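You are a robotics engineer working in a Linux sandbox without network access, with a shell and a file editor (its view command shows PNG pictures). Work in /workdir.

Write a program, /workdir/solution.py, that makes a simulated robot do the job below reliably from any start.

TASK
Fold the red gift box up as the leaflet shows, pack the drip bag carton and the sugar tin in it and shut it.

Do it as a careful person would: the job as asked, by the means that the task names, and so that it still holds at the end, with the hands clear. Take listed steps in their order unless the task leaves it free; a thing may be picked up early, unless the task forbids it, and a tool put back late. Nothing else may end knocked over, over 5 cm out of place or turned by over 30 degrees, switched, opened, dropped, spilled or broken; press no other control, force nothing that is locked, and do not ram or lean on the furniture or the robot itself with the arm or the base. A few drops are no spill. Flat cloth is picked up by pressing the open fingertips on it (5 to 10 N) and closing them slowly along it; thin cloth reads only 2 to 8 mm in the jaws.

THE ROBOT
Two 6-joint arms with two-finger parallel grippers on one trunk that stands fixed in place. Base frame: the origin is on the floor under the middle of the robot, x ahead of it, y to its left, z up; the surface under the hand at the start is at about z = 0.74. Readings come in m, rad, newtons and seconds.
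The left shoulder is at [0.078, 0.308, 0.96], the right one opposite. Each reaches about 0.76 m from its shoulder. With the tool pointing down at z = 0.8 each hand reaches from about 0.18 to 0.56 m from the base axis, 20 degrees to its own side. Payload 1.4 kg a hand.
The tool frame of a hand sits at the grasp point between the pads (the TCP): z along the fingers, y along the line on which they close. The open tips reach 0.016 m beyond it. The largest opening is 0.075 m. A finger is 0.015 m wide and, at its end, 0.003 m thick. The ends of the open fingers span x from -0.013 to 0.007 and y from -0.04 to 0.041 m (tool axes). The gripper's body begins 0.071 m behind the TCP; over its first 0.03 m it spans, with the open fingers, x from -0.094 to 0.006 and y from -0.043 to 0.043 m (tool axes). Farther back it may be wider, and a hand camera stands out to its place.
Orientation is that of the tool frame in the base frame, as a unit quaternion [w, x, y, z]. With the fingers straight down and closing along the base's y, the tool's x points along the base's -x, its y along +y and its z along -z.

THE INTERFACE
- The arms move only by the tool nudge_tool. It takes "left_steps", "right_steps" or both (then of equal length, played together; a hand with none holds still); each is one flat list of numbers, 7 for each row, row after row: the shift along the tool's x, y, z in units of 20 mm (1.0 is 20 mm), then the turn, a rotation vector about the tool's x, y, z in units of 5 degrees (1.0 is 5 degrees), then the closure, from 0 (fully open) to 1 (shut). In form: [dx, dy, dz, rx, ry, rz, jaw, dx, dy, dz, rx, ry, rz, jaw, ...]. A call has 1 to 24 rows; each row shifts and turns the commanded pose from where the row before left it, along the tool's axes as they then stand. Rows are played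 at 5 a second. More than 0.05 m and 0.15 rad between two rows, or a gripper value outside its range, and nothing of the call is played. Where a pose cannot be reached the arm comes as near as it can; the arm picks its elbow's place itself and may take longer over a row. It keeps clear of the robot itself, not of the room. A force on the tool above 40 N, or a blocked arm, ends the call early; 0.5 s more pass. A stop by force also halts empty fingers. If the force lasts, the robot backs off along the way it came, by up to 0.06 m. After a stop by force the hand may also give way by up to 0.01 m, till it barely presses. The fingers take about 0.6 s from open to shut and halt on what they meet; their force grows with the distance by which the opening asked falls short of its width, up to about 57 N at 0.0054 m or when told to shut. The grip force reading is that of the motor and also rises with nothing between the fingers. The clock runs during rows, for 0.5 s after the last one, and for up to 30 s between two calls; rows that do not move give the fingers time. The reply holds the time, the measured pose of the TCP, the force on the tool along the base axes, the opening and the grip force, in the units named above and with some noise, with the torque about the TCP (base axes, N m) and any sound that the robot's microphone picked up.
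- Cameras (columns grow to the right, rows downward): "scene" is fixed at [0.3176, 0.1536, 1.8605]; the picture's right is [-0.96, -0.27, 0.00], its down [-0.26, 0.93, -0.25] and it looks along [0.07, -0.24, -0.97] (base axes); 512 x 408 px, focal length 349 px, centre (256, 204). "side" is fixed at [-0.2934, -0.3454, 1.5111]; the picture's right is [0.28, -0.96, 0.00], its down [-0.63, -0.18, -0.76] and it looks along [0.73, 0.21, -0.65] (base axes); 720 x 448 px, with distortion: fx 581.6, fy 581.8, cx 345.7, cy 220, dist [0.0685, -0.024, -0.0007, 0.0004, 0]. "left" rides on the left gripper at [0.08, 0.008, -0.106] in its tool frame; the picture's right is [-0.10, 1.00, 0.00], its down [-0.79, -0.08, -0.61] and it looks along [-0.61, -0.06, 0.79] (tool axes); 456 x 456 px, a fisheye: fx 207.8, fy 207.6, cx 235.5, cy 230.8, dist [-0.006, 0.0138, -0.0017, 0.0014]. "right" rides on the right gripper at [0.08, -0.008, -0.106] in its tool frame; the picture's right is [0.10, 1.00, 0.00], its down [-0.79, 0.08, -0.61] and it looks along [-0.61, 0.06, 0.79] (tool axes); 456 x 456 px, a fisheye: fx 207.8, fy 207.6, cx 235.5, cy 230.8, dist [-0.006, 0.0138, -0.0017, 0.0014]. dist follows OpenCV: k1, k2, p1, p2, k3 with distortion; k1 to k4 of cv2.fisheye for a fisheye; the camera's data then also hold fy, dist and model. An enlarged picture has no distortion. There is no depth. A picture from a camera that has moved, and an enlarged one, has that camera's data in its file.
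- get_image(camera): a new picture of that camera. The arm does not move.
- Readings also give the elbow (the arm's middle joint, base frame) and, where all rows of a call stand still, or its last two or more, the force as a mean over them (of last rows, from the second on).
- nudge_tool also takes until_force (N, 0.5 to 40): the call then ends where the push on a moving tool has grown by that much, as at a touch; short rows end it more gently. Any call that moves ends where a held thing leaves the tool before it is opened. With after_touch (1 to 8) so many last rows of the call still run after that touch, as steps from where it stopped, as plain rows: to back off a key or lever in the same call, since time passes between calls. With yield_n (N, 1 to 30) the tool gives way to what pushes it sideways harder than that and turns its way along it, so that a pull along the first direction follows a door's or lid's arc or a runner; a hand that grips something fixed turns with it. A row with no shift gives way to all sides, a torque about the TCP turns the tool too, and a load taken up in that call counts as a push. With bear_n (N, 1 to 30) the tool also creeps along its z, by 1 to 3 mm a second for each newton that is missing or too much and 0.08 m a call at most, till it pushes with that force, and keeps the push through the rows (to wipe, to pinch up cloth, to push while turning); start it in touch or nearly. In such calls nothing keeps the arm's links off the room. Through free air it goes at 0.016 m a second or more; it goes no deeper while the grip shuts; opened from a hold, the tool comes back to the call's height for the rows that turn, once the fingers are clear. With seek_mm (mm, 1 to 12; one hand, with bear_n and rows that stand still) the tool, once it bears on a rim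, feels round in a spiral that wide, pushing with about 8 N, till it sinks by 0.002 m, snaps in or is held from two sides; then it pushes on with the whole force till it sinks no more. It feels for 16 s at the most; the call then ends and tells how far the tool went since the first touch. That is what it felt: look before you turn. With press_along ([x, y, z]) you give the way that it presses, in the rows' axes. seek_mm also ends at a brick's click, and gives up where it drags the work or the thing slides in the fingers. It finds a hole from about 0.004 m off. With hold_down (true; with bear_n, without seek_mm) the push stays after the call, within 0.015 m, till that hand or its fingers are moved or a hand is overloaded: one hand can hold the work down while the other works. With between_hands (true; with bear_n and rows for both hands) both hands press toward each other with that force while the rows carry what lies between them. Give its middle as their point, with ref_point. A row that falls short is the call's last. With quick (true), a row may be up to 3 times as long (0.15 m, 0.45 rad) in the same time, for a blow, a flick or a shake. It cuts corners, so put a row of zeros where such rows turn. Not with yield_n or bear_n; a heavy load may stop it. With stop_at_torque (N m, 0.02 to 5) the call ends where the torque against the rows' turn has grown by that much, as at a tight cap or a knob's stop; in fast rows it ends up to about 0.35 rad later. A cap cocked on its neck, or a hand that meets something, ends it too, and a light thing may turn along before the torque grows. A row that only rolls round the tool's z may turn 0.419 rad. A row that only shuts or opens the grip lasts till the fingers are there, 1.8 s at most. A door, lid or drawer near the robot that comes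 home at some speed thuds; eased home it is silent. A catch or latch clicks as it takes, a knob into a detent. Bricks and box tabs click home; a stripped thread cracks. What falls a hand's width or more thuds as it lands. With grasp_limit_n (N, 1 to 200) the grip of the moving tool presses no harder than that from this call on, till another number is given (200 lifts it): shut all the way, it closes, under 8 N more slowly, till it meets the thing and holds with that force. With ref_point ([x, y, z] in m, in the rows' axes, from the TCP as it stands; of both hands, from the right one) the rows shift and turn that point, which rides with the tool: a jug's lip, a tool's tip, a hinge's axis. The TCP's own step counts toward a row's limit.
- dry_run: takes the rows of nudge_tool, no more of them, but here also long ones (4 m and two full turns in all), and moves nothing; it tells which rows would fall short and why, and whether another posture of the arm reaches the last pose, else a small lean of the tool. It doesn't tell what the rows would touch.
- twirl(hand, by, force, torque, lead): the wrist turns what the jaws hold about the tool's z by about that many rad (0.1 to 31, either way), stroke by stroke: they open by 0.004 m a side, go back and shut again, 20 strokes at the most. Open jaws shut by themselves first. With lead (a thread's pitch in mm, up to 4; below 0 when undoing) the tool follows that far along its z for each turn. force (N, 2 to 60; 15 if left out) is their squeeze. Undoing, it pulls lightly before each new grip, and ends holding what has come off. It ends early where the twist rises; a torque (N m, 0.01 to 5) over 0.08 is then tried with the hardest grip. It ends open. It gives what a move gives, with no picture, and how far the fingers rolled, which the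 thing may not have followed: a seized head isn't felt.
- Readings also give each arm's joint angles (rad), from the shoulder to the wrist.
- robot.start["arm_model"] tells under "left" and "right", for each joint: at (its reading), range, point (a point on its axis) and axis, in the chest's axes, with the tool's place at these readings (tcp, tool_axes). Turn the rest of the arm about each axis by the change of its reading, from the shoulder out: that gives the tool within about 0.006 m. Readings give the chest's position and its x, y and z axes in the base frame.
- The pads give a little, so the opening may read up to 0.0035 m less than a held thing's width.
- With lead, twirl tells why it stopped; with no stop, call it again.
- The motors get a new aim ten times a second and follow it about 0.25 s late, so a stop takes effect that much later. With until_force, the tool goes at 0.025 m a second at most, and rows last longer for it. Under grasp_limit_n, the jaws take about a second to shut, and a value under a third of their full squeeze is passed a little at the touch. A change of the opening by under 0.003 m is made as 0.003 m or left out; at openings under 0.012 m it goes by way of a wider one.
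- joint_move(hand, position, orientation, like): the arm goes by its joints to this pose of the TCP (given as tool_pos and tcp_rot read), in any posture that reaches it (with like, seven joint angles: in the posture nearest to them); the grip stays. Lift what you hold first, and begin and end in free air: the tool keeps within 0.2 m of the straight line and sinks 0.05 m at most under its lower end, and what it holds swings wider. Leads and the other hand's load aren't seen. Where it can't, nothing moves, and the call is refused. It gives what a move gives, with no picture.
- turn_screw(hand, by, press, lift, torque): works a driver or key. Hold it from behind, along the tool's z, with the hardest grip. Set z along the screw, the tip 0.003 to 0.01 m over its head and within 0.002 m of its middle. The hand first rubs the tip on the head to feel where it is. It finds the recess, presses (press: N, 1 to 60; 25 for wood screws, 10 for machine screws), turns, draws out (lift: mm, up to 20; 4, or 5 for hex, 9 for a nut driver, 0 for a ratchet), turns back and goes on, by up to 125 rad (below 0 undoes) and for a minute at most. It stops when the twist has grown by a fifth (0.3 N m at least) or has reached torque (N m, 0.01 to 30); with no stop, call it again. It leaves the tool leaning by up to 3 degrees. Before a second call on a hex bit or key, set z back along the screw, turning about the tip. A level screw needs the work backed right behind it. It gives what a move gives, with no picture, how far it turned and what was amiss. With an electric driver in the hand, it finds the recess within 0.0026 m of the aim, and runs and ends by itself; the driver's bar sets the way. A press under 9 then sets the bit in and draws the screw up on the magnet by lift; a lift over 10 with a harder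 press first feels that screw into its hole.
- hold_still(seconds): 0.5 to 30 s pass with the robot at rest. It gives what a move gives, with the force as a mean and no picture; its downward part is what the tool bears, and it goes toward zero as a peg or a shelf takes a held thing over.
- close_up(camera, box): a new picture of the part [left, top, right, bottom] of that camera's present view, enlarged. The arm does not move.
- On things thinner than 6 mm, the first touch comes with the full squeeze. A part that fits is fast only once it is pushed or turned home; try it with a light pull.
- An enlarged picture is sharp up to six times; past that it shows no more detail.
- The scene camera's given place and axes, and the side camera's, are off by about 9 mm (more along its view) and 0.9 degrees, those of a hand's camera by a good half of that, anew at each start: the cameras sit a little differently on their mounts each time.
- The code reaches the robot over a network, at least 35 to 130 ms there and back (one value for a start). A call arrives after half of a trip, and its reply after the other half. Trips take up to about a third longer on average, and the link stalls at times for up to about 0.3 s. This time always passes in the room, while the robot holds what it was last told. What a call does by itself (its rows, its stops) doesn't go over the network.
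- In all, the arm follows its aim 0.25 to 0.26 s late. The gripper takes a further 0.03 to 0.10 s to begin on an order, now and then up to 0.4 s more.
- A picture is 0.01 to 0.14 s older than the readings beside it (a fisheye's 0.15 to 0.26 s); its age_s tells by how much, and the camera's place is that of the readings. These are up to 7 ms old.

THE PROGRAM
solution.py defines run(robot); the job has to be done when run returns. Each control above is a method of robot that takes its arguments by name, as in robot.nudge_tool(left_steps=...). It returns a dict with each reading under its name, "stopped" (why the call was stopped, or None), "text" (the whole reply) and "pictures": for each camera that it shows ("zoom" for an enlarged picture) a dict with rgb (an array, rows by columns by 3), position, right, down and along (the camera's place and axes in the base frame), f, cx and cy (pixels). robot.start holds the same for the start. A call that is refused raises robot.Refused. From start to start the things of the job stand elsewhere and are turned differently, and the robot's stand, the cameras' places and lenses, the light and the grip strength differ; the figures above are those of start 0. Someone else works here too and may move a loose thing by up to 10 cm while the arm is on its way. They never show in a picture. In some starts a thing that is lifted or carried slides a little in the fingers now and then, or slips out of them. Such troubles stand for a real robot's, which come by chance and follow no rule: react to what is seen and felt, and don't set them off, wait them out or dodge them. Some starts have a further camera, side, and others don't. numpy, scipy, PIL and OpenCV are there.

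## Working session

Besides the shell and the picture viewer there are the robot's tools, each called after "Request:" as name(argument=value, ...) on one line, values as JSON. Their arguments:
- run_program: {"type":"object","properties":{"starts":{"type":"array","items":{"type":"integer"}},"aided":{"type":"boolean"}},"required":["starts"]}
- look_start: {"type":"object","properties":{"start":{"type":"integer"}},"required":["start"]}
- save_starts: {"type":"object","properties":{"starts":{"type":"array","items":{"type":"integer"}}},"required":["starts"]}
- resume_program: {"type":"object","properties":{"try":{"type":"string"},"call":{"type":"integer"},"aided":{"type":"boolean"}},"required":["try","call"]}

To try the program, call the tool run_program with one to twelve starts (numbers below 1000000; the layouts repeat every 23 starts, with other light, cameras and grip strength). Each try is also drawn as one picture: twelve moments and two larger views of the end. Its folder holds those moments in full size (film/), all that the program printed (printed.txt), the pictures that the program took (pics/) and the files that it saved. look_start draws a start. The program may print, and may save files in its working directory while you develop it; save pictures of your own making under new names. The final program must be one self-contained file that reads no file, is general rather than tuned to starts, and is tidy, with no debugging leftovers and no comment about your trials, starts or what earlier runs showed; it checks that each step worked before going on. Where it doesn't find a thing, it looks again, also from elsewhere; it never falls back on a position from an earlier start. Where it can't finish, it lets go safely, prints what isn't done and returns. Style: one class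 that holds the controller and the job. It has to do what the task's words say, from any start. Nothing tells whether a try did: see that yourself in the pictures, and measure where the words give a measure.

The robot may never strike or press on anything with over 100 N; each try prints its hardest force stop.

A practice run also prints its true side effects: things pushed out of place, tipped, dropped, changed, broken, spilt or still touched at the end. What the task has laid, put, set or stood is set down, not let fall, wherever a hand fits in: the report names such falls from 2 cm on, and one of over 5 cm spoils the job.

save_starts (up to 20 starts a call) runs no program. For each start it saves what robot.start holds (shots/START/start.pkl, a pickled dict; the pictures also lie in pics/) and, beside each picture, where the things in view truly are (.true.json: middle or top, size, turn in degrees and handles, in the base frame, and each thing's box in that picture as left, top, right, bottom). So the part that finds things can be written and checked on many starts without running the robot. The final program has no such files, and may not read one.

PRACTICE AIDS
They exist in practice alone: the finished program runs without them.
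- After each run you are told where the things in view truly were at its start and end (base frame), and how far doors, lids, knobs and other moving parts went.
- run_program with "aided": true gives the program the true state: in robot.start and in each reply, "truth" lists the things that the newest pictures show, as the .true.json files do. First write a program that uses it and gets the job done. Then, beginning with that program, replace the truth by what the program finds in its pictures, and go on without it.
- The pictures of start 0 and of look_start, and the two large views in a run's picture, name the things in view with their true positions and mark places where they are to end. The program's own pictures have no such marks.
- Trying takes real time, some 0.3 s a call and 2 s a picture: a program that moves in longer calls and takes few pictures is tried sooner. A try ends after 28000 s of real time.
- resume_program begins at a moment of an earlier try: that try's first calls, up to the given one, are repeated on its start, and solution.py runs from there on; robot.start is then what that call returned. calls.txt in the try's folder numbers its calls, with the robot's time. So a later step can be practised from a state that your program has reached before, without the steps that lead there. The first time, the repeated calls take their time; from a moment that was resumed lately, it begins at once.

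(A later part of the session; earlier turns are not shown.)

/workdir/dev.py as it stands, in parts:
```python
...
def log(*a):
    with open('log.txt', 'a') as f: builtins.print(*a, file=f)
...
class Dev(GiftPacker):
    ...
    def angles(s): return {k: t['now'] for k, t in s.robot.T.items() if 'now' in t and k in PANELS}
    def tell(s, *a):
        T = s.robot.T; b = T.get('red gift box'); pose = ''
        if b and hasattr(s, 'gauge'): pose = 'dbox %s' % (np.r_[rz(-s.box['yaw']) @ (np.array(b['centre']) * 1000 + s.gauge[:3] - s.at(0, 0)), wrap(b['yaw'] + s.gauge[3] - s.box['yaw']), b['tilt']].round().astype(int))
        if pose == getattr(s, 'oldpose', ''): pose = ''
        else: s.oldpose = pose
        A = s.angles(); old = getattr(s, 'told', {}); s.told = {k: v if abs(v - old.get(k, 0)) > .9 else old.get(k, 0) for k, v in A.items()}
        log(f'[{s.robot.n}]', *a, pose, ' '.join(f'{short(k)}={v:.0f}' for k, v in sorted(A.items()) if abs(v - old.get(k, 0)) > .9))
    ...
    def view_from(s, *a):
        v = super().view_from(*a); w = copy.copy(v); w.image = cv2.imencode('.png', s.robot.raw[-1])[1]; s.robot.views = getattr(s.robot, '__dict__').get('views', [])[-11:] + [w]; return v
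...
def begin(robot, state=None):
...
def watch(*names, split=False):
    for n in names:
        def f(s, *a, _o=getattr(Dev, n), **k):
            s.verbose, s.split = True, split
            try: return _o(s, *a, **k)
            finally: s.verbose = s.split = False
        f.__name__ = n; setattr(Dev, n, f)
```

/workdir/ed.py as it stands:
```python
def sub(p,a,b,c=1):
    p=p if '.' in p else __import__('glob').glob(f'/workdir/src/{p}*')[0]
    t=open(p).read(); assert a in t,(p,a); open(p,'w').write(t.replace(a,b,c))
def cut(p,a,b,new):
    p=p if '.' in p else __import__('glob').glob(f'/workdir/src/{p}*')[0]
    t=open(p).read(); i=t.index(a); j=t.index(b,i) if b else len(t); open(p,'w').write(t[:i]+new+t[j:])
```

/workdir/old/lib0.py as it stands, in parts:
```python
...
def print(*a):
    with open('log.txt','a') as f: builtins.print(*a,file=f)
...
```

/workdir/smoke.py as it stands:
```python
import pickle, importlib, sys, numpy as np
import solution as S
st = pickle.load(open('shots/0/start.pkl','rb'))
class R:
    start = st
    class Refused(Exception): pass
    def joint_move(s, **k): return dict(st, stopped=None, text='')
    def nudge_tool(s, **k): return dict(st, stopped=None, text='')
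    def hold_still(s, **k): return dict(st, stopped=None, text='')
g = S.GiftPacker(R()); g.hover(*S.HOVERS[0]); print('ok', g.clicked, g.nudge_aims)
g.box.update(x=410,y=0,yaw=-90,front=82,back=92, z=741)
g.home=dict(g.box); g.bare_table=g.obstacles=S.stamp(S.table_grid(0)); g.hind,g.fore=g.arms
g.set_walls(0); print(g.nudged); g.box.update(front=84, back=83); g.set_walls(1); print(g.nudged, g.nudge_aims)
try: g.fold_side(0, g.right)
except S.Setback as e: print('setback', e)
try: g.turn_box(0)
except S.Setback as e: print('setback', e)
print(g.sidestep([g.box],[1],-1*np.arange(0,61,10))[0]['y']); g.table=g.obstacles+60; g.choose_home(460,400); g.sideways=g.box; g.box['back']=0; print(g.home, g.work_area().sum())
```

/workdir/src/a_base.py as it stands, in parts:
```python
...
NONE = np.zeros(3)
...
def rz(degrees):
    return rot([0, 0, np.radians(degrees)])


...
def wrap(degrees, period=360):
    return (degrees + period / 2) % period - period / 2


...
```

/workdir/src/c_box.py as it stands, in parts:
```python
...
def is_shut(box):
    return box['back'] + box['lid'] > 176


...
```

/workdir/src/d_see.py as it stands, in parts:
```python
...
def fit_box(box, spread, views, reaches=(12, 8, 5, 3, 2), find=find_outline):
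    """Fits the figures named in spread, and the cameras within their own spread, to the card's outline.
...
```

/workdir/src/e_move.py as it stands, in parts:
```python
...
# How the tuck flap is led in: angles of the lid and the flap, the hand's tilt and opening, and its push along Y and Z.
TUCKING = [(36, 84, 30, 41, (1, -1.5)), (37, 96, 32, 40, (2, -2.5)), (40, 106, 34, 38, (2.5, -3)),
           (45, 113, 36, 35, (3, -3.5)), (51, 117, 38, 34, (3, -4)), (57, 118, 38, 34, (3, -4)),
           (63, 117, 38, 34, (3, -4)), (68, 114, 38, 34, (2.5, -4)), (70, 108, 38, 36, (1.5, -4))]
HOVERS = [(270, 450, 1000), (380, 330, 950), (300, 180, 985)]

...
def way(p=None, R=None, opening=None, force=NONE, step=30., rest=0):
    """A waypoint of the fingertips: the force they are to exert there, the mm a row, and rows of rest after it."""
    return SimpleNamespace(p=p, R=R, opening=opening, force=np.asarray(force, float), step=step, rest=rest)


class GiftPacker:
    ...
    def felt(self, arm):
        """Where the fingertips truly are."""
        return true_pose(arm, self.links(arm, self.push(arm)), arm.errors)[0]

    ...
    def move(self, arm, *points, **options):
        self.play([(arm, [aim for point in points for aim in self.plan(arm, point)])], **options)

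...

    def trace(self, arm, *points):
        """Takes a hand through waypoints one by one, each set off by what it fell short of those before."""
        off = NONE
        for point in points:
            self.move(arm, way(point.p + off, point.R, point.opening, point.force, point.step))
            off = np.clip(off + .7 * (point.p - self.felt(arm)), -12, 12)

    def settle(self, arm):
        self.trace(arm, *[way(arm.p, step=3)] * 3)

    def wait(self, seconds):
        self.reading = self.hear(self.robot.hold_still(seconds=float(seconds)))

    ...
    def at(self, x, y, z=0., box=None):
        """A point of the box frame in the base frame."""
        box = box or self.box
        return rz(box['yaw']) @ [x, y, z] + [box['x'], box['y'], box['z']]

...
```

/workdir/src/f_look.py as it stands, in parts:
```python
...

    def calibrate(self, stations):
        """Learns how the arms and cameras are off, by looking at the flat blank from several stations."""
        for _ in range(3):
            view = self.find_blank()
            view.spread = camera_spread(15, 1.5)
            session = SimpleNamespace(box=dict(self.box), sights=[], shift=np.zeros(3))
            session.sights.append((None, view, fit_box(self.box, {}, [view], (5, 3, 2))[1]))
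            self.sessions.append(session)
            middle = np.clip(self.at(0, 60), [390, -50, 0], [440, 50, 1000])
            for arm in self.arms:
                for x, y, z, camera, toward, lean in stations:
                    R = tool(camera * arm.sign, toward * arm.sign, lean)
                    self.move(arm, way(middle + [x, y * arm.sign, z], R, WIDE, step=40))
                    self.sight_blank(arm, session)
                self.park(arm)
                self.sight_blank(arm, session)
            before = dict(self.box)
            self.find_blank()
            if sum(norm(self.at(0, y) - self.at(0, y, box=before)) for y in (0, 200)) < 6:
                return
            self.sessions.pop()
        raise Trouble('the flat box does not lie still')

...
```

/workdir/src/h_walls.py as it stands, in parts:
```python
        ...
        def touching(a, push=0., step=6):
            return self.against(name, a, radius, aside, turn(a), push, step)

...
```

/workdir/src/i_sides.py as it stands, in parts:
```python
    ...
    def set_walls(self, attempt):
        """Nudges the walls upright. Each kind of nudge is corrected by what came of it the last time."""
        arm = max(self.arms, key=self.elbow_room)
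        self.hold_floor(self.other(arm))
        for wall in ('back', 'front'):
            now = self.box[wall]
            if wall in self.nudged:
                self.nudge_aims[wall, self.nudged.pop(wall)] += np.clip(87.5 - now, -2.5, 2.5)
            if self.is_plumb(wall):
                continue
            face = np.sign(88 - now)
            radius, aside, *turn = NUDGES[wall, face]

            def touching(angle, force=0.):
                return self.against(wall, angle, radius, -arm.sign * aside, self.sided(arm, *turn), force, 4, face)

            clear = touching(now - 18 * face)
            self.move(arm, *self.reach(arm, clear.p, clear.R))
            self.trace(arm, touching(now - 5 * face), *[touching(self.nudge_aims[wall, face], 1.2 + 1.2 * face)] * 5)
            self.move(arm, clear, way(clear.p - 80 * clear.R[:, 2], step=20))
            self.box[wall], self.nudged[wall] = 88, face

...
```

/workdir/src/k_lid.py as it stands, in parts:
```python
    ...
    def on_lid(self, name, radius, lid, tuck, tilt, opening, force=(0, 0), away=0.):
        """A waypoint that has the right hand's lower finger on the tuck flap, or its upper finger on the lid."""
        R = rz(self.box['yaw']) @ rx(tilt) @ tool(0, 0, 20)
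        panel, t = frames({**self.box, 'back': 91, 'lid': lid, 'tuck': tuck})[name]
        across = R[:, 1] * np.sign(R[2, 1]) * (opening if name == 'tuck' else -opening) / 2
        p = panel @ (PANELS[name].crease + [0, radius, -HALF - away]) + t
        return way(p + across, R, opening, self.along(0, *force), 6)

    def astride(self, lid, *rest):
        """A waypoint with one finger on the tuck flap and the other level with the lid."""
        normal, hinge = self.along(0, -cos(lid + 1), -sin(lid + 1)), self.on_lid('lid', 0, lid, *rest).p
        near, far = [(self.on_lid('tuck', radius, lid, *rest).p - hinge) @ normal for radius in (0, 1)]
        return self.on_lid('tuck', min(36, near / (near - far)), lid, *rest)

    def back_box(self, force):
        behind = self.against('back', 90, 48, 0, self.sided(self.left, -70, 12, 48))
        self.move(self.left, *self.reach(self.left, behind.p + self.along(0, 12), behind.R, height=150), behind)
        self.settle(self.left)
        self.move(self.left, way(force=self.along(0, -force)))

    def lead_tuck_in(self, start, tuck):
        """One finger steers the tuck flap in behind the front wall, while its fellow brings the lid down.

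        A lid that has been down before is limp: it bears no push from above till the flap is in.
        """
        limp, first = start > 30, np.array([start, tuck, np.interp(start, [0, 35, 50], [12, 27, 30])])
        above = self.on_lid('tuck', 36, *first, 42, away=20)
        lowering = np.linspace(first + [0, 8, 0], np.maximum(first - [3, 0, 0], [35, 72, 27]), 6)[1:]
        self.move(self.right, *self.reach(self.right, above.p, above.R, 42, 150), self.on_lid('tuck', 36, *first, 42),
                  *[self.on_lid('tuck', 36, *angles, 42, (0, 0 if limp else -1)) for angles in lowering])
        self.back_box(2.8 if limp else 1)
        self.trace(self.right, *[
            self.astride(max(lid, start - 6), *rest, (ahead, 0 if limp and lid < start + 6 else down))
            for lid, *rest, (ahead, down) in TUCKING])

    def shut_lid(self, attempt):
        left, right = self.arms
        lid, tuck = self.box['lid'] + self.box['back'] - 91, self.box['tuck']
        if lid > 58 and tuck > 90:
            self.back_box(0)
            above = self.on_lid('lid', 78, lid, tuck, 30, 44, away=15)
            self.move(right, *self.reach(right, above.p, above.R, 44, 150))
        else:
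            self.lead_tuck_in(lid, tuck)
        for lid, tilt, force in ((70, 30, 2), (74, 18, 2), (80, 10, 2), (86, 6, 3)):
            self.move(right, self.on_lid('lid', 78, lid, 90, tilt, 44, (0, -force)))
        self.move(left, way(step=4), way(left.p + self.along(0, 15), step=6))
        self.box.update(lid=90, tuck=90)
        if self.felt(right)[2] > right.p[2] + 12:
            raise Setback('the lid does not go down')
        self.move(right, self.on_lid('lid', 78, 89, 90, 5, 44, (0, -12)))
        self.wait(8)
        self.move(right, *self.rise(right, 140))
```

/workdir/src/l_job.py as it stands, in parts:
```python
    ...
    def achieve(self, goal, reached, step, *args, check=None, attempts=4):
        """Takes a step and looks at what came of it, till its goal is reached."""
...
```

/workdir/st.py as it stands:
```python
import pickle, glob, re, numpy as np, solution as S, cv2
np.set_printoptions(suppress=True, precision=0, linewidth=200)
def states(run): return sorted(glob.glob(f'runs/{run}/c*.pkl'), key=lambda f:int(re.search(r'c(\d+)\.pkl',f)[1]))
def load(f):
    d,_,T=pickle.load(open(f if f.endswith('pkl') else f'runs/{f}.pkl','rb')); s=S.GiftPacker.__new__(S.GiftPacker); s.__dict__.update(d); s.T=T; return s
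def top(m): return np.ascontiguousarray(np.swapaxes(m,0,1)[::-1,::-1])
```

```bash
cd /workdir && ./R 103; grep gauge runs/103_*/log.txt; sed -n '/>> fold_tuck/,$p' runs/103_start164/log.txt | sed 's/  */ /g; s/\[ /[/g' | cut -c1-130
```

```text
164: set_walls 1,set_walls 2,set_walls 3,shut_lid 1, | short 0 stop 0 views 0
167: set_walls 1, | short 0 stop 0 views 0
179: set_walls 1,slant_side 1, | short 0 stop 1 views 0
runs/103_start164/log.txt:gauge [ 5.5 -6.9  0.2 -1.3]
runs/103_start164/log.txt:gauge [ 6.2 -5.8 -1.9 -1. ]
runs/103_start167/log.txt:gauge [-4.6  2.7  1.2  0. ]
runs/103_start167/log.txt:gauge [-4.4  2.   3.   0.5]
runs/103_start179/log.txt:gauge [ 7.   1.9  1.9 -0.3]
runs/103_start179/log.txt:gauge [7.5 1.4 1.6 0.5]
>> fold_tuck 
[610] pinch 2.2 lid=18 tuck=4
[613] dwell dbox [0 3 0 -1 0] lid=-11 tuck=97
[624] dbox [-1 1 0 0 0] back=89 lid=-0 tuck=56
>> shut_lid 
[627] r [0 -25 144] e[3 1 1] F[0 -1 -1] o42 back=91 lid=37 tuck=70
 IK MISS 629 (68, 'left', [492.0, 11.0, 813.0], [0.32, 1.41, 0.36, 1.38, 0.69, -0.4])
[629] l [0 62 48] e[-2 0 -2] F[0 -1 0] o0 
[630] l [0 62 48] e[-1 -1 -3] F[0 -1 0] o0 
[631] l [1 63 50] e[-1 0 0] F[0 0 0] o0 
[632] l [1 62 48] e[0 0 -2] F[-1 -1 0] o0 
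[633] l [1 62 48] e[-1 -5 -2] F[0 0 0] o0 
[634] r [0 -24 136] e[2 0 3] F[0 1 -2] o42 lid=38 tuck=80
[635] r [-1 -21 126] e[4 -2 -4] F[1 1 -2] o39 dbox [-1 7 0 0 0] lid=45 tuck=91
[636] r [-3 -20 121] e[6 -3 -7] F[0 1 -2] o39 dbox [0 9 0 1 0] lid=49 tuck=96
[637] r [-5 -19 115] e[9 -4 -9] F[0 2 -1] o36 dbox [0 10 0 1 0] lid=52 tuck=99
[638] r [-8 -20 108] e[11 -6 -13] F[0 2 -2] o33 dbox [0 12 0 2 0] lid=58 tuck=101
[639] r [-10 -21 103] e[12 -5 -9] F[-1 3 -3] o34 dbox [-1 12 0 2 0] lid=60
[640] r [-11 -24 93] e[12 1 0] F[-1 3 -5] o34 dbox [-1 14 0 2 0] front=90
[641] r [-12 -30 80] e[10 7 12] F[-3 5 -9] o34 dbox [-2 15 0 1 0] tuck=103
[642] r [-10 -39 67] e[8 15 23] F[-4 4 -11] o35 
[643] r [0 -39 75] e[-1 1 0] F[1 -1 -1] o44 dbox [-1 13 0 2 0] lid=73 tuck=70
[644] r [0 -43 74] e[0 1 -1] F[1 -1 -1] o44 lid=77 tuck=60
[645] r [0 -46 69] e[-1 1 0] F[1 0 -1] o44 lid=82
[646] r [0 -47 62] e[0 2 2] F[0 0 -3] o44 lid=85 tuck=55
 IK MISS 647 (5, 'left', [491.0, -10.0, 795.0], [0.36, 1.46, 0.36, 1.17, 0.74, 0.06])
[647] l [1 77 48] e[-4 4 -2] F[0 -1 0] o0 
[648] r [0 -47 59] e[-1 2 4] F[0 0 -13] o44 lid=86 tuck=43
[649] dwell tuck=40
[650] r [28 -54 140] e[4 1 -1] F[0 -1 1] o44 dbox [0 12 0 2 0] lid=54 tuck=48
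 IK MISS 651 (14, 'left', [503.0, 42.0, 867.0], [0.26, 1.32, 0.36, 1.35, 0.73, -0.04])
[657] dbox [0 1 0 0 0] 
>> shut_lid 1
[660] r [0 -42 115] e[1 0 -1] F[1 -1 1] o42 dbox [-1 4 0 0 0] lid=56 tuck=63
 IK MISS 662 (71, 'left', [504.0, 23.0, 822.0], [0.29, 1.39, 0.36, 1.38, 0.7, -0.4])
[662] l [0 62 48] e[-2 0 -4] F[0 0 0] o0 tuck=62
[663] l [0 62 48] e[-2 0 -4] F[0 0 0] o0 
[664] l [1 62 51] e[-1 0 0] F[1 0 0] o0 
[665] l [1 62 49] e[-1 0 -2] F[0 0 0] o0 
[666] l [1 62 49] e[1 -12 -2] F[1 0 0] o0 dbox [-1 2 0 0 0] 
[667] r [0 -36 114] e[0 -1 -1] F[1 0 1] o42 tuck=70
[668] r [0 -30 110] e[3 0 -1] F[1 1 1] o39 dbox [0 4 0 1 0] back=90 lid=58 tuck=86
[669] r [-2 -27 107] e[2 -2 0] F[0 3 -1] o39 dbox [0 5 0 0 0] lid=59 tuck=90
[670] r [-2 -23 106] e[3 -2 0] F[0 4 -1] o36 dbox [-1 6 2 0 2] lid=60 tuck=98
[671] r [-3 -22 101] e[1 -1 1] F[0 3 0] o36 dbox [-1 6 4 0 4] tuck=102
[672] r [-1 -25 91] e[1 -1 0] F[1 2 0] o36 dbox [1 8 0 1 0] lid=62 tuck=105
[673] r [-1 -28 83] e[5 -4 -9] F[1 1 -1] o33 dbox [2 8 0 2 0] lid=75 tuck=100
[674] r [-4 -28 84] e[9 -3 -12] F[1 -1 0] o33 dbox [2 7 0 2 0] 
[675] r [-7 -31 85] e[13 -3 -16] F[1 -2 1] o36 dbox [2 4 0 2 0] lid=77 tuck=100
[676] r [0 -39 75] e[8 0 -8] F[1 -3 2] o45 dbox [2 3 0 2 0] lid=78
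[677] r [0 -43 74] e[8 2 -3] F[0 -1 0] o45 
[678] r [0 -46 69] e[8 3 -3] F[0 -1 -1] o45 lid=85 tuck=94
[679] r [0 -47 62] e[7 1 -5] F[0 -1 -1] o45 lid=91 tuck=88
 IK MISS 680 (6, 'left', [501.0, -8.0, 796.0], [0.35, 1.46, 0.36, 1.13, 0.74, 0.1])
[680] l [1 77 49] e[-3 3 -3] F[1 1 0] o0 dbox [2 2 0 2 0] 
[681] r [0 -47 59] e[8 1 -3] F[0 0 -11] o45 back=91 front=89
[682] dwell 
[683] r [28 -54 140] e[3 -1 -2] F[1 -1 1] o45 
 IK MISS 684 (15, 'left', [512.0, 44.0, 867.0], [0.25, 1.32, 0.36, 1.32, 0.73, -0.0])
 LOOK lid=87/92
[690] END t=1762 real 1830 dbox [-1 0 0 0 0] 
```

```bash
cd /workdir && for s in 167 179; do sed -n '/>> shut_lid/,$p' runs/103_start$s/log.txt | sed 's/  */ /g; s/\[ /[/g' | cut -c1-130 | grep -v '\] l ' | head -17; done
```

```text
>> shut_lid 
[584] r [0 -25 144] e[-4 1 4] F[0 1 -3] o44 back=91 lid=35 tuck=70
[590] r [0 -24 136] e[-4 1 4] F[0 2 -3] o40 tuck=86
[591] r [3 -22 126] e[-7 2 5] F[0 2 -3] o40 lid=37 tuck=98
[592] r [6 -22 115] e[-7 -2 -1] F[1 3 -3] o37 dbox [1 0 0 2 0] lid=45 tuck=107
[593] r [7 -21 109] e[-8 -3 -2] F[0 4 -4] o35 lid=47 tuck=113
[594] r [7 -22 101] e[-7 -4 -3] F[1 3 -4] o34 dbox [2 0 0 2 0] lid=53 tuck=116
[595] r [7 -23 94] e[-6 -3 -1] F[0 4 -5] o35 dbox [3 1 0 2 0] lid=56
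[596] r [6 -25 85] e[-4 -3 -1] F[0 4 -6] o34 dbox [3 2 0 3 0] lid=64
[597] r [5 -28 78] e[-2 -4 -6] F[0 3 -5] o35 lid=71 tuck=110
[598] r [3 -30 79] e[-2 -4 -7] F[0 2 -4] o35 tuck=109
[599] r [0 -39 75] e[2 -1 -5] F[0 0 -1] o44 dbox [3 -2 0 3 0] lid=74 tuck=102
[600] r [0 -43 74] e[2 1 -1] F[-1 0 -3] o44 lid=74
[601] r [0 -46 69] e[3 2 -1] F[-1 0 -2] o44 lid=81 tuck=98
[602] r [0 -47 62] e[3 2 -3] F[-1 0 -2] o44 lid=88 tuck=91
[604] r [0 -47 59] e[3 4 -2] F[0 -1 -11] o44 lid=91 tuck=88
[605] dwell 
>> shut_lid 
[615] r [0 -25 144] e[-3 -3 5] F[0 1 -4] o41 back=91 lid=35 tuck=69
 IK MISS 617 (52, 'left', [516.0, 59.0, 843.0], [0.19, 1.39, 0.36, 1.46, 0.58, -0.39])
[622] r [0 -24 136] e[-4 -2 6] F[-1 3 -5] o41 tuck=80
[623] r [2 -20 124] e[-4 -3 2] F[0 4 -5] o41 lid=38 tuck=99
[624] r [4 -18 117] e[-5 -3 1] F[0 4 -5] o38 lid=41 tuck=109
[625] r [5 -19 108] e[-6 -2 2] F[0 4 -5] o35 lid=44 tuck=116
 STOPPED 626 stopped in row 2 (right hand): the held thing left the tool; the commanded pose is now the measured one
[629] r [6 -22 98] e[0 -5 -8] F[1 3 -3] o34 dbox [4 7 0 3 0] lid=61 tuck=105
[630] r [2 -22 97] e[2 -5 -9] F[0 2 -2] o34 lid=62
[631] r [-1 -24 91] e[6 -4 -7] F[0 3 -3] o34 lid=64
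[632] r [-4 -27 84] e[9 -3 -8] F[0 1 -2] o34 lid=70 tuck=103
[633] r [-8 -31 82] e[12 -2 -11] F[0 0 -2] o37 dbox [4 6 0 3 0] lid=74 tuck=102
[634] r [0 -39 75] e[4 -3 -3] F[0 0 -2] o44 dbox [4 4 0 3 0] 
[635] r [0 -43 74] e[3 0 0] F[0 0 -3] o44 lid=75
[636] r [0 -46 69] e[4 1 -1] F[0 0 -2] o44 lid=82 tuck=97
[637] r [0 -47 62] e[5 2 -2] F[0 0 -3] o44 lid=88 tuck=92
```

```bash
cd /workdir; cat > main8.tmp <<'E'
def main(robot):
    s=begin(robot,'103_start164/c624'); rec=[]
    def snap():
        s.wait(.5); s.robot.views=[]
        for a in (None,*s.arms): s.view_from(a,*((s.at(0,0,60),175) if a is None else ()))
        b=s.robot.T['red gift box']; x,y,_=np.array(b['centre'])*1000+s.gauge[:3]
        rec.append((s.robot.views[-3:],dict(s.box),{**s.box,**s.angles(),'x':x,'y':y,'yaw':b['yaw']+s.gauge[3]})); pickle.dump(rec,open('rec.pkl','wb'))
    def trace(arm,*points):
        off=NONE
        if arm is s.right: snap()
        for point in points:
            s.move(arm, way(point.p + off, point.R, point.opening, point.force, point.step))
            off = np.clip(off + .7 * (point.p - s.felt(arm)), -12, 12)
            if arm is s.right: snap(); s.tell('')
    s.trace=trace; s.goal=''
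    s.achieve('shutting the lid', lambda: is_shut(s.box), s.shut_lid, attempts=2); s.tell('end')
E
./mk - < main8.tmp
```

```text
(no output)
```

Request:
resume_program(try="103_start164", call=624, aided=true)

```text
start 164: the program ran to its end; ended at 1627 s after 0 calls; force stops 0; side effects: none; picture: runs/104_start164/film.png
truly, at the start (base frame, m): red gift box middle [0.42, 0.067, 0.749], turned -150.0 degrees; drip bag carton middle [0.504, 0.302, 0.757], turned -64.0 degrees; red gift box inside top [0.422, 0.063, 0.751], turned -150.0 degrees; sugar tin middle [0.289, -0.351, 0.757], turned 56.0 degrees; red gift box right back ear middle [0.362, -0.061, 0.749], turned to 0.0 degrees (shut 90.0, open 0.0); red gift box right lid wing middle [0.412, -0.129, 0.749], turned to 0.0 degrees (shut 90.0, open 0.0); red gift box right wall top middle [0.284, -0.01, 0.749], turned to 0.0 degrees (shut 90.0, open 0.0); red gift box right inner wall middle [0.256, -0.026, 0.749], turned to 0.0 degrees (shut 90.0, open 0.0); red gift box right outer wall middle [0.313, 0.006, 0.749], turned to -0.0 degrees (shut 90.0, open 0.0); red gift box back wall middle [0.461, -0.006, 0.749], turned to -0.0 degrees (shut 90.0, open 0.0); red gift box lid middle [0.502, -0.077, 0.749], turned to -0.0 degrees (shut 90.0, open 0.0); red gift box right front ear middle [0.281, 0.082, 0.749], turned to -0.0 degrees (shut 90.0, open 0.0); red gift box tuck flap middle [0.54, -0.145, 0.749], turned to -0.0 degrees (shut 90.0, open 0.0); red gift box front wall middle [0.379, 0.139, 0.749], turned to 0.0 degrees (shut 90.0, open 0.0); red gift box left lid wing middle [0.592, -0.026, 0.749], turned to 0.0 degrees (shut 90.0, open 0.0); red gift box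 left back ear middle [0.559, 0.052, 0.749], turned to 0.0 degrees (shut 90.0, open 0.0)
truly, at the end (base frame, m): red gift box middle [0.408, 0.001, 0.749], turned -91.0 degrees; drip bag carton middle [0.405, 0.004, 0.76], turned -91.0 degrees; red gift box inside top [0.412, 0.001, 0.751], turned -91.0 degrees; sugar tin middle [0.406, -0.001, 0.778], turned -89.0 degrees; red gift box right lid wing middle [0.44, -0.081, 0.862], turned to 91.1 degrees (shut 90.0, open 0.0); red gift box right wall top middle [0.406, -0.09, 0.808], turned to 93.6 degrees (shut 90.0, open 0.0); red gift box left lid wing middle [0.443, 0.081, 0.862], turned to 92.7 degrees (shut 90.0, open 0.0); red gift box left wall top middle [0.409, 0.091, 0.808], turned to 92.7 degrees (shut 90.0, open 0.0); red gift box right front ear middle [0.376, -0.089, 0.778], turned to 89.5 degrees (shut 90.0, open 0.0); red gift box right outer wall middle [0.406, -0.093, 0.779], turned to 89.5 degrees (shut 90.0, open 0.0); red gift box right inner wall middle [0.407, -0.086, 0.779], turned to 85.7 degrees (shut 90.0, open 0.0); red gift box left front ear middle [0.379, 0.091, 0.778], turned to 89.5 degrees (shut 90.0, open 0.0); red gift box left outer wall middle [0.409, 0.094, 0.779], turned to 89.5 degrees (shut 90.0, open 0.0); red gift box right back ear middle [0.437, -0.09, 0.778], turned to 89.5 degrees (shut 90.0, open 0.0); red gift box left inner wall middle [0.409, 0.087, 0.779], turned to 86.6 degrees (shut 90.0, open 0.0); red gift box left back ear middle [0.44, 0.09, 0.778], turned to 89.5 degrees (shut 90.0, open 0.0)
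truly, parts that move: red gift box right back ear turns from 90 (shut) to 0 (open) degrees: 0 at the start, -75.4 to 151.8 on the way, 89.5 at the end; red gift box right lid wing turns from 90 (shut) to 0 (open) degrees: 0 at the start, 0 to 155.6 on the way, 91.1 at the end; red gift box right wall top turns from 90 (shut) to 0 (open) degrees: 0 at the start, 0 to 98.6 on the way, 93.6 at the end; red gift box right inner wall turns from 90 (shut) to 0 (open) degrees: 0 at the start, 0 to 106.3 on the way, 85.7 at the end; red gift box right outer wall turns from 90 (shut) to 0 (open) degrees: -0 at the start, -0.1 to 90.4 on the way, 89.5 at the end; red gift box back wall turns from 90 (shut) to 0 (open) degrees: -0 at the start, -0.1 to 160.1 on the way, 89.4 at the end; red gift box lid turns from 90 (shut) to 0 (open) degrees: -0 at the start, -63.2 to 27.3 on the way, -0.3 at the end; red gift box right front ear turns from 90 (shut) to 0 (open) degrees: -0 at the start, -32.2 to 158.2 on the way, 89.5 at the end
```

```bash
cd /workdir && ./L | grep -v "IK MISS" | cut -c1-120; python - <<'E'
from st import *
rec=pickle.load(open('runs/104_start164/rec.pkl','rb'))
rows=[np.hstack([cv2.resize(cv2.imdecode(rec[i][0][k].image,1),(380,380)) for i in (0,2,4,6)]) for k in range(3)]
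cv2.imwrite('v.png',np.vstack(rows)[...,::-1])
E
```

```text
Traceback (most recent call last):
 File "solution.py", line 1908, in run
 File "solution.py", line 1935, in main
 File "solution.py", line 1867, in achieve
 File "solution.py", line 1692, in achieve
 File "solution.py", line 1866, in logged
 File "solution.py", line 1894, in save
AttributeError: Can't get local object 'main.<locals>.trace'
Traceback (most recent call last):
  File "<stdin>", line 2, in <module>
FileNotFoundError: [Errno 2] No such file or directory: 'runs/104_start164/rec.pkl'
```

View /workdir/v.png

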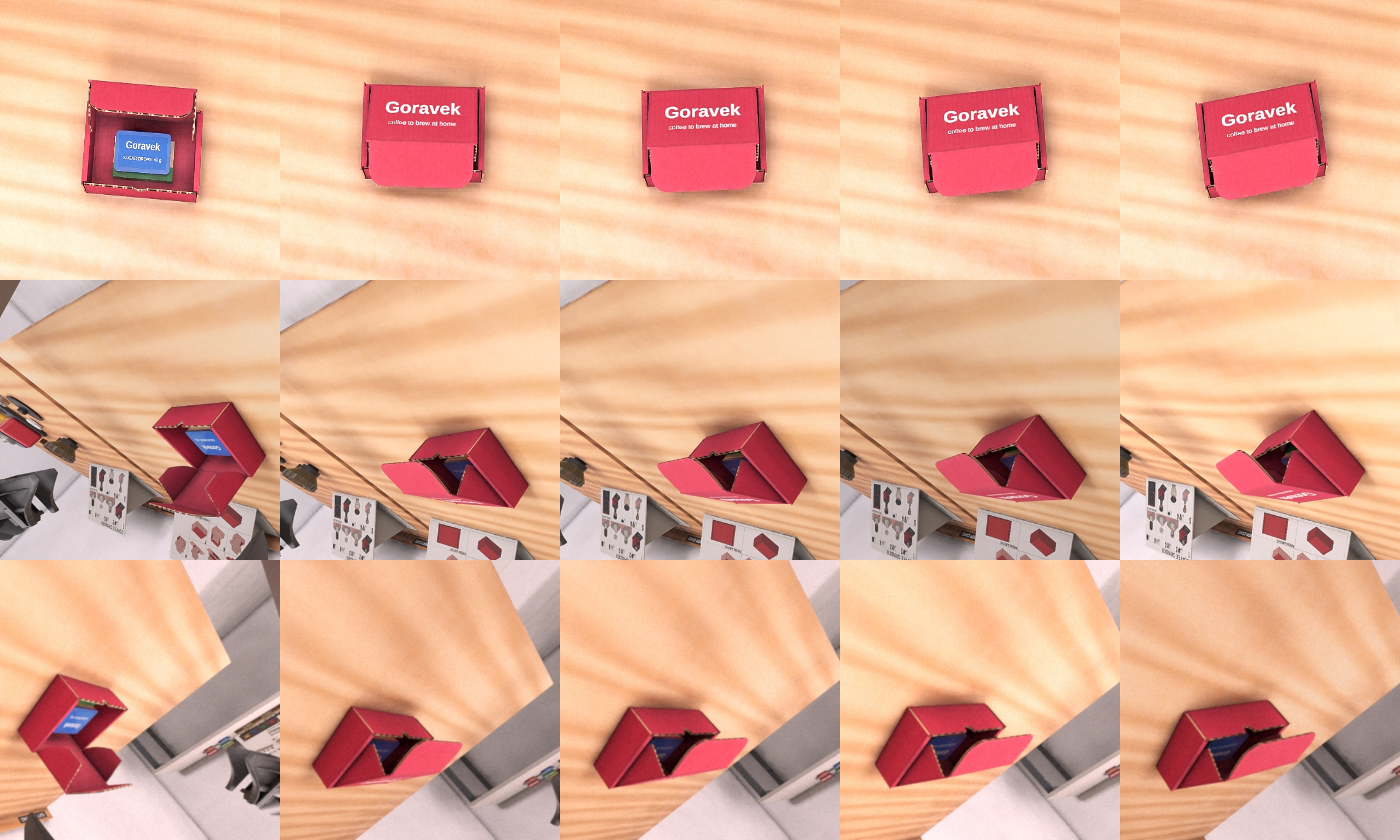

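```bash
cd /workdir && sed -i 's/s.trace=trace;/Dev.trace=lambda _,*a:trace(*a);/' main8.tmp && ./mk - < main8.tmp
```

```text
(no output)
```

Request:
resume_program(try="103_start164", call=624, aided=true)

```text
start 164: the program ran to its end; ended at 1706 s after 73 calls; force stops 0; side effects: none; picture: runs/105_start164/film.png
truly, at the start (base frame, m): red gift box middle [0.42, 0.067, 0.749], turned -150.0 degrees; drip bag carton middle [0.504, 0.302, 0.757], turned -64.0 degrees; red gift box inside top [0.422, 0.063, 0.751], turned -150.0 degrees; sugar tin middle [0.289, -0.351, 0.757], turned 56.0 degrees; red gift box right back ear middle [0.362, -0.061, 0.749], turned to 0.0 degrees (shut 90.0, open 0.0); red gift box right lid wing middle [0.412, -0.129, 0.749], turned to 0.0 degrees (shut 90.0, open 0.0); red gift box right wall top middle [0.284, -0.01, 0.749], turned to 0.0 degrees (shut 90.0, open 0.0); red gift box right inner wall middle [0.256, -0.026, 0.749], turned to 0.0 degrees (shut 90.0, open 0.0); red gift box right outer wall middle [0.313, 0.006, 0.749], turned to -0.0 degrees (shut 90.0, open 0.0); red gift box back wall middle [0.461, -0.006, 0.749], turned to -0.0 degrees (shut 90.0, open 0.0); red gift box lid middle [0.502, -0.077, 0.749], turned to -0.0 degrees (shut 90.0, open 0.0); red gift box right front ear middle [0.281, 0.082, 0.749], turned to -0.0 degrees (shut 90.0, open 0.0); red gift box tuck flap middle [0.54, -0.145, 0.749], turned to -0.0 degrees (shut 90.0, open 0.0); red gift box front wall middle [0.379, 0.139, 0.749], turned to 0.0 degrees (shut 90.0, open 0.0); red gift box left lid wing middle [0.592, -0.026, 0.749], turned to 0.0 degrees (shut 90.0, open 0.0); red gift box left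 back ear middle [0.559, 0.052, 0.749], turned to 0.0 degrees (shut 90.0, open 0.0)
truly, at the end (base frame, m): red gift box middle [0.416, -0.001, 0.749], turned -89.0 degrees; drip bag carton middle [0.416, 0.006, 0.76], turned -90.0 degrees; red gift box inside top [0.42, -0.001, 0.751], turned -89.0 degrees; sugar tin middle [0.417, -0.002, 0.778], turned -89.0 degrees; red gift box right wall top middle [0.418, -0.091, 0.808], turned to 93.6 degrees (shut 90.0, open 0.0); red gift box right outer wall middle [0.418, -0.095, 0.779], turned to 89.5 degrees (shut 90.0, open 0.0); red gift box left wall top middle [0.415, 0.089, 0.808], turned to 92.6 degrees (shut 90.0, open 0.0); red gift box right inner wall middle [0.418, -0.087, 0.779], turned to 85.7 degrees (shut 90.0, open 0.0); red gift box right lid wing middle [0.418, -0.083, 0.784], turned to 91.0 degrees (shut 90.0, open 0.0); red gift box left outer wall middle [0.415, 0.093, 0.779], turned to 89.5 degrees (shut 90.0, open 0.0); red gift box left inner wall middle [0.415, 0.085, 0.779], turned to 86.7 degrees (shut 90.0, open 0.0); red gift box left lid wing middle [0.416, 0.08, 0.784], turned to 92.6 degrees (shut 90.0, open 0.0); leaflet middle [0.755, -0.335, 0.88], turned -97.0 degrees; red gift box lid middle [0.417, -0.001, 0.806], turned to 91.5 degrees (shut 90.0, open 0.0); red gift box front wall middle [0.362, -0.002, 0.779], turned to 89.3 degrees (shut 90.0, open 0.0)
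truly, parts that move: red gift box right back ear turns from 90 (shut) to 0 (open) degrees: 0 at the start, 0 to 0 on the way, 0 at the end; red gift box right lid wing turns from 90 (shut) to 0 (open) degrees: 0 at the start, 0 to 91.1 on the way, 91 at the end; red gift box right wall top turns from 90 (shut) to 0 (open) degrees: 0 at the start, 0 to 93.6 on the way, 93.6 at the end; red gift box right inner wall turns from 90 (shut) to 0 (open) degrees: 0 at the start, 0 to 85.7 on the way, 85.7 at the end; red gift box right outer wall turns from 90 (shut) to 0 (open) degrees: -0 at the start, -0 to 89.6 on the way, 89.5 at the end; red gift box back wall turns from 90 (shut) to 0 (open) degrees: -0 at the start, -0 to 91.3 on the way, 91 at the end; red gift box lid turns from 90 (shut) to 0 (open) degrees: -0 at the start, -0.3 to 91.5 on the way, 91.5 at the end; red gift box right front ear turns from 90 (shut) to 0 (open) degrees: -0 at the start, -0 to 89.5 on the way, 89.5 at the end
```

```bash
cd /workdir && ./L | grep -v "IK MISS" | cut -c1-120; python - <<'E'
from st import *
rec=pickle.load(open('runs/105_start164/rec.pkl','rb'))
rows=[np.hstack([cv2.resize(cv2.imdecode(rec[i][0][k].image,1),(400,400)) for i in (0,3,6)]) for k in range(3)]
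cv2.imwrite('v.png',np.vstack(rows)[...,::-1])
E
```

```text
[624] dbox [-1 1 0 0 0] back=89 lid=-0 tuck=56
>> shut_lid 
[642] back=91 lid=38 tuck=81
[647] dbox [-1 6 0 0 0] lid=45 tuck=93
[652] dbox [0 8 0 0 0] lid=49 tuck=96
[657] dbox [-1 11 0 1 0] lid=52 tuck=99
[662] dbox [0 11 0 1 0] lid=57 tuck=100
[667] dbox [0 12 0 1 0] lid=60
[672] dbox [1 13 0 2 0] front=91 tuck=105
[677] tuck=106
[682] dbox [0 10 0 2 0] front=90 lid=78 tuck=100
[689] dwell dbox [1 9 0 2 0] lid=92 tuck=88
 LOOK tuck=123/88
[697] end dbox [0 0 0 0 0] 
```

View /workdir/v.png

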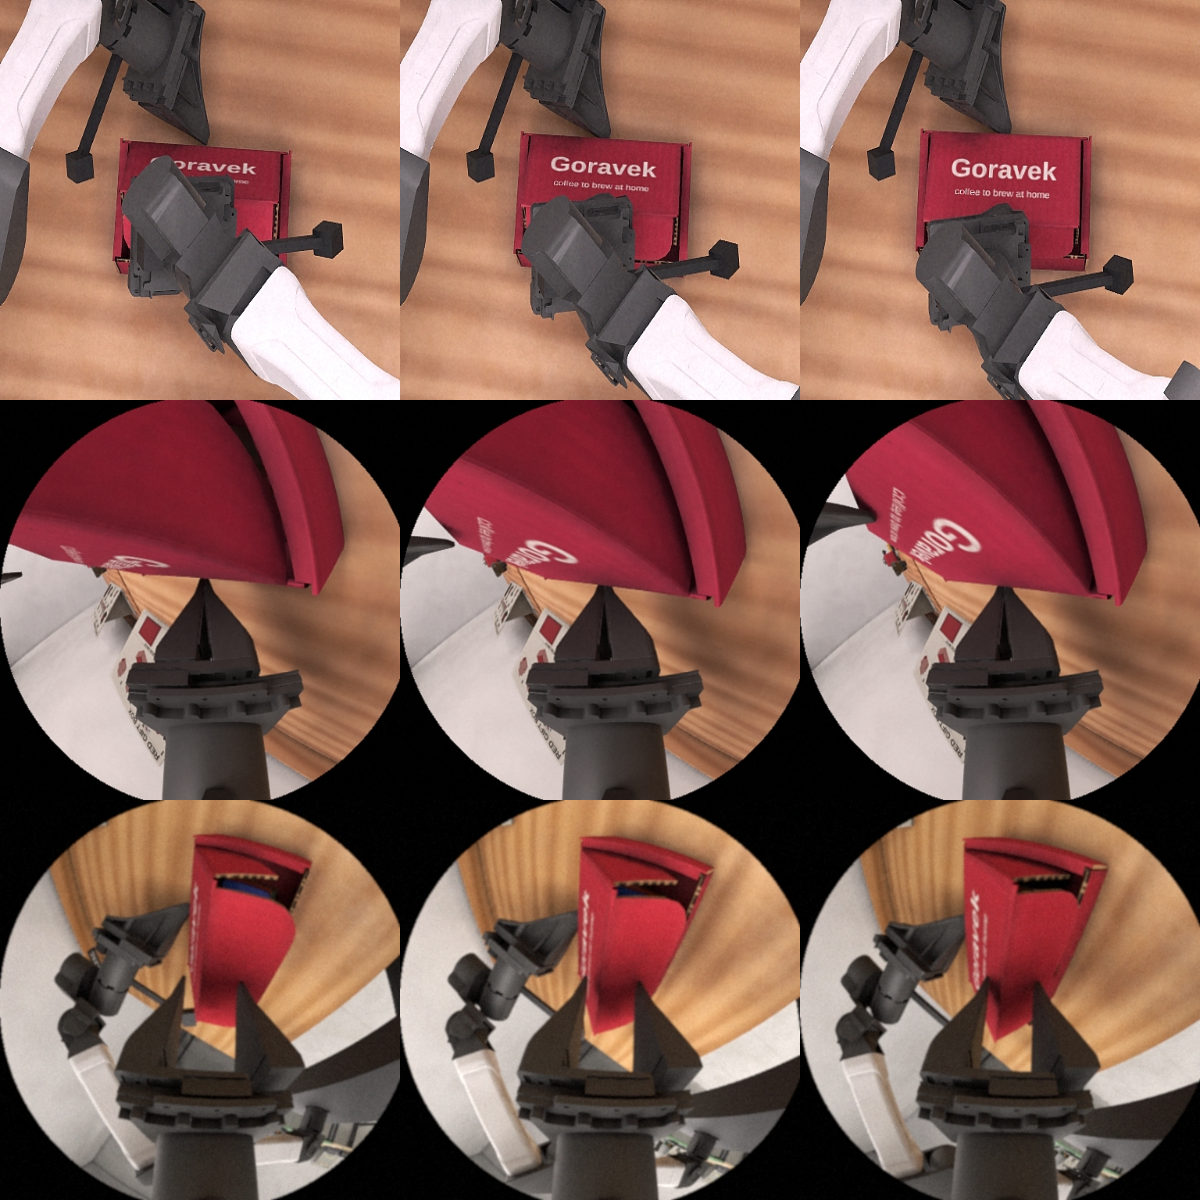

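```bash
cd /workdir && cat > t8.py <<'E'
from st import *
import sys,copy,time
rec=pickle.load(open(f'runs/{sys.argv[1]}/rec.pkl','rb'))
for r in rec:
    for v in r[0]: v.image=cv2.GaussianBlur(cv2.imdecode(v.image,1).astype(np.float32),(0,0),.7)
def err(b,t): return np.r_[(np.array([b['x']-t['x'],b['y']-t['y'],0])@S.rz(t['yaw']))[:2],[S.wrap(b[k]-t[k]) for k in ('yaw','lid','tuck')]].round().astype(int).tolist()
for use in ([0],[0,1],[0,2],[0,1,2]):
    box=dict(rec[0][1],back=91); out=[]; t0=time.time()
    for (views,_,t),aim in zip(rec,[(35,72)]+S.TUCKING):
        box=S.fit_box(dict(box,lid=aim[0],tuck=aim[1]),dict(x=4,y=4,yaw=2,lid=8,tuck=15),[copy.copy(views[k]) for k in use],(16,10,6,4,3,2),S.find_edges)[0]; out.append(err(box,t))
    print(use,*out,round(time.time()-t0,1))
E
python t8.py 105_start164
```

```text
[0] [0, -3, 0, 0, 3] [0, -3, 0, -4, 5] [1, -3, 0, -4, -3] [0, -3, 0, -8, 9] [0, -3, 0, 0, 0] [-1, -2, 0, -5, 13] [0, -3, 1, -1, 14] [0, -2, 0, 1, 1] [0, -2, 0, 8, 2] [0, -1, 0, -8, 8] 0.2
[0, 1] [1, -3, 0, 0, 2] [1, -3, 0, 0, 1] [1, -3, 0, -5, -5] [0, -3, 0, -4, -7] [0, -3, 0, -1, 0] [0, -3, 0, 1, 16] [1, -3, 0, 1, 15] [0, -2, -1, 0, 1] [0, -2, 0, 1, 1] [1, -2, 0, -5, 9] 0.3
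[0, 2] [0, -3, 0, 1, 0] [0, -3, 0, 1, 1] [1, -3, 0, 1, 0] [0, -3, 0, -4, 4] [0, -2, 0, 1, -1] [0, -2, 0, -5, 2] [0, -2, 0, 0, 11] [0, -2, 0, 0, 0] [0, -2, -1, 1, 0] [0, -2, 0, 1, 8] 0.3
[0, 1, 2] [0, -3, 0, 1, 1] [0, -3, 0, 1, 1] [1, -3, 0, 1, 1] [0, -3, 0, -6, 4] [0, -2, 0, -7, 1] [0, -2, 0, 1, 12] [1, -2, 0, 1, 10] [0, -2, 0, 0, 1] [0, -2, -1, 0, 0] [0, -2, 0, -5, 9] 0.5
```

```bash
cd /workdir && python - <<'E'
from ed import *
sub('e_',"def trace(self, arm, *points):","def trace(self, arm, points):")
sub('e_',"self.trace(arm, *[way(arm.p, step=3)] * 3)","self.trace(arm, [way(arm.p, step=3)] * 3)")
sub('i_',"self.trace(arm, touching(now - 5 * face), *[touching(self.nudge_aims[wall, face], 1.2 + 1.2 * face)] * 5)","self.trace(arm, [touching(now - 5 * face)] + [touching(self.nudge_aims[wall, face], 1.2 + 1.2 * face)] * 5)")
cut('e_',"TUCKING = ","HOVERS = ",'''TUCKING = [(36, 86, 30, 41, (1, -1.5)), (37, 98, 32, 40, (2, -2)), (39, 108, 34, 38, (2.5, -2.5)),
           (42, 116, 35, 36, (3, -3)), (46, 119, 36, 35, (3, -3)), (51, 121, 38, 34, (3, -3.5)),
           (57, 121, 38, 34, (3, -3.5)), (63, 120, 38, 34, (3, -4)), (68, 116, 38, 34, (2.5, -4)),
           (70, 108, 38, 36, (1.5, -4))]
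''')
sub('f_',"    def calibrate(self",'''    def follow_box(self):
        """Finds how far the box has slid under the hands."""
        view, spread = self.view_from(None, self.at(0, 0, 60), 175), dict(x=4, y=4, yaw=2, lid=8, tuck=15)
        self.box = fit_box(self.box, spread, [view], (20, 12, 7, 4, 3, 2), find_edges)[0]

    def calibrate(self''')
cut('k_',"        limp, first = start > 30","        above = self.on_lid('tuck', 36, *first, 42, away=20)",'''        def steering():
            for lid, flap, tilt, opening, (ahead, down) in TUCKING:
                self.follow_box()
                lid = max(lid, start - 6)
                self.box.update(lid=lid, tuck=flap)
                yield self.astride(lid, flap, tilt, opening, (ahead, 0 if limp and lid < start + 6 else down))

        limp, first = start > 30, np.array([start, tuck, np.interp(start, [0, 35, 50], [12, 27, 30])])
''')
cut('k_',"        self.back_box(2.8 if limp else 1)","    def shut_lid",'''        self.box.update(back=91, lid=lowering[-1, 0], tuck=lowering[-1, 1])
        self.back_box(2.8 if limp else 2)
        self.trace(self.right, steering())

''')
E
cat > main8.tmp <<'E'
watch('shut_lid')
def main(robot):
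    s=begin(robot,'103_start164/c624')
    s.achieve('shutting the lid', lambda: is_shut(s.box), s.shut_lid, attempts=2); s.tell('end')
E
./mk - < main8.tmp; python smoke.py | tail -1; cat > LL <<'E'
#!/bin/bash
# ./LL RUN START: lid log
sed -n '/>> shut_lid/,$p' /workdir/runs/$1_start$2/log.txt | sed 's/  */ /g; s/\[ /[/g' | grep -v 'IK MISS' | grep -vE '\] l .*o0 ?$' | sed 's/^\[[0-9]*\] //' | cut -c1-110
E
chmod +x LL
```

```text
{'x': np.float64(400.0), 'y': 0, 'z': 741, 'yaw': -90} 19655.0
```

Request:
resume_program(try="103_start164", call=624, aided=true)

```text
start 164: the program ran to its end; ended at 1694 s after 44 calls; force stops 0; side effects: none; picture: runs/106_start164/film.png
truly, at the start (base frame, m): red gift box middle [0.42, 0.067, 0.749], turned -150.0 degrees; drip bag carton middle [0.504, 0.302, 0.757], turned -64.0 degrees; red gift box inside top [0.422, 0.063, 0.751], turned -150.0 degrees; sugar tin middle [0.289, -0.351, 0.757], turned 56.0 degrees; red gift box right back ear middle [0.362, -0.061, 0.749], turned to 0.0 degrees (shut 90.0, open 0.0); red gift box right lid wing middle [0.412, -0.129, 0.749], turned to 0.0 degrees (shut 90.0, open 0.0); red gift box right wall top middle [0.284, -0.01, 0.749], turned to 0.0 degrees (shut 90.0, open 0.0); red gift box right inner wall middle [0.256, -0.026, 0.749], turned to 0.0 degrees (shut 90.0, open 0.0); red gift box right outer wall middle [0.313, 0.006, 0.749], turned to -0.0 degrees (shut 90.0, open 0.0); red gift box back wall middle [0.461, -0.006, 0.749], turned to -0.0 degrees (shut 90.0, open 0.0); red gift box lid middle [0.502, -0.077, 0.749], turned to -0.0 degrees (shut 90.0, open 0.0); red gift box right front ear middle [0.281, 0.082, 0.749],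 turned to -0.0 degrees (shut 90.0, open 0.0); red gift box tuck flap middle [0.54, -0.145, 0.749], turned to -0.0 degrees (shut 90.0, open 0.0); red gift box front wall middle [0.379, 0.139, 0.749], turned to 0.0 degrees (shut 90.0, open 0.0); red gift box left lid wing middle [0.592, -0.026, 0.749], turned to 0.0 degrees (shut 90.0, open 0.0); red gift box left back ear middle [0.559, 0.052, 0.749], turned to 0.0 degrees (shut 90.0, open 0.0)
truly, at the end (base frame, m): red gift box middle [0.411, 0.002, 0.749], turned -91.0 degrees; drip bag carton middle [0.408, 0.005, 0.76], turned -91.0 degrees; red gift box inside top [0.415, 0.002, 0.751], turned -91.0 degrees; sugar tin middle [0.409, -0.001, 0.778], turned -90.0 degrees; red gift box right wall top middle [0.409, -0.088, 0.808], turned to 93.6 degrees (shut 90.0, open 0.0); red gift box left wall top middle [0.413, 0.092, 0.808], turned to 92.6 degrees (shut 90.0, open 0.0); red gift box right outer wall middle [0.409, -0.092, 0.779], turned to 89.5 degrees (shut 90.0, open 0.0); red gift box right inner wall middle [0.409, -0.085, 0.779], turned to 85.7 degrees (shut 90.0, open 0.0); red gift box right lid wing middle [0.41, -0.08, 0.784], turned to 91.1 degrees (shut 90.0, open 0.0); red gift box left outer wall middle [0.413, 0.095, 0.779], turned to 89.5 degrees (shut 90.0, open 0.0); red gift box left inner wall middle [0.413, 0.088, 0.779], turned to 86.7 degrees (shut 90.0, open 0.0); red gift box left lid wing middle [0.413, 0.083, 0.784], turned to 92.6 degrees (shut 90.0, open 0.0); leaflet middle [0.755, -0.335, 0.88], turned -97.0 degrees; red gift box lid middle [0.411, 0.002, 0.806], turned to 91.3 degrees (shut 90.0, open 0.0)
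truly, parts that move: red gift box right back ear turns from 90 (shut) to 0 (open) degrees: 0 at the start, 0 to 0 on the way, 0 at the end; red gift box right lid wing turns from 90 (shut) to 0 (open) degrees: 0 at the start, 0 to 91.1 on the way, 91.1 at the end; red gift box right wall top turns from 90 (shut) to 0 (open) degrees: 0 at the start, 0 to 93.6 on the way, 93.6 at the end; red gift box right inner wall turns from 90 (shut) to 0 (open) degrees: 0 at the start, 0 to 85.7 on the way, 85.7 at the end; red gift box right outer wall turns from 90 (shut) to 0 (open) degrees: -0 at the start, -0 to 89.6 on the way, 89.5 at the end; red gift box back wall turns from 90 (shut) to 0 (open) degrees: -0 at the start, -0 to 91.3 on the way, 91.2 at the end; red gift box lid turns from 90 (shut) to 0 (open) degrees: -0 at the start, -0.3 to 91.3 on the way, 91.3 at the end; red gift box right front ear turns from 90 (shut) to 0 (open) degrees: -0 at the start, -0 to -0 on the way, -0 at the end
```

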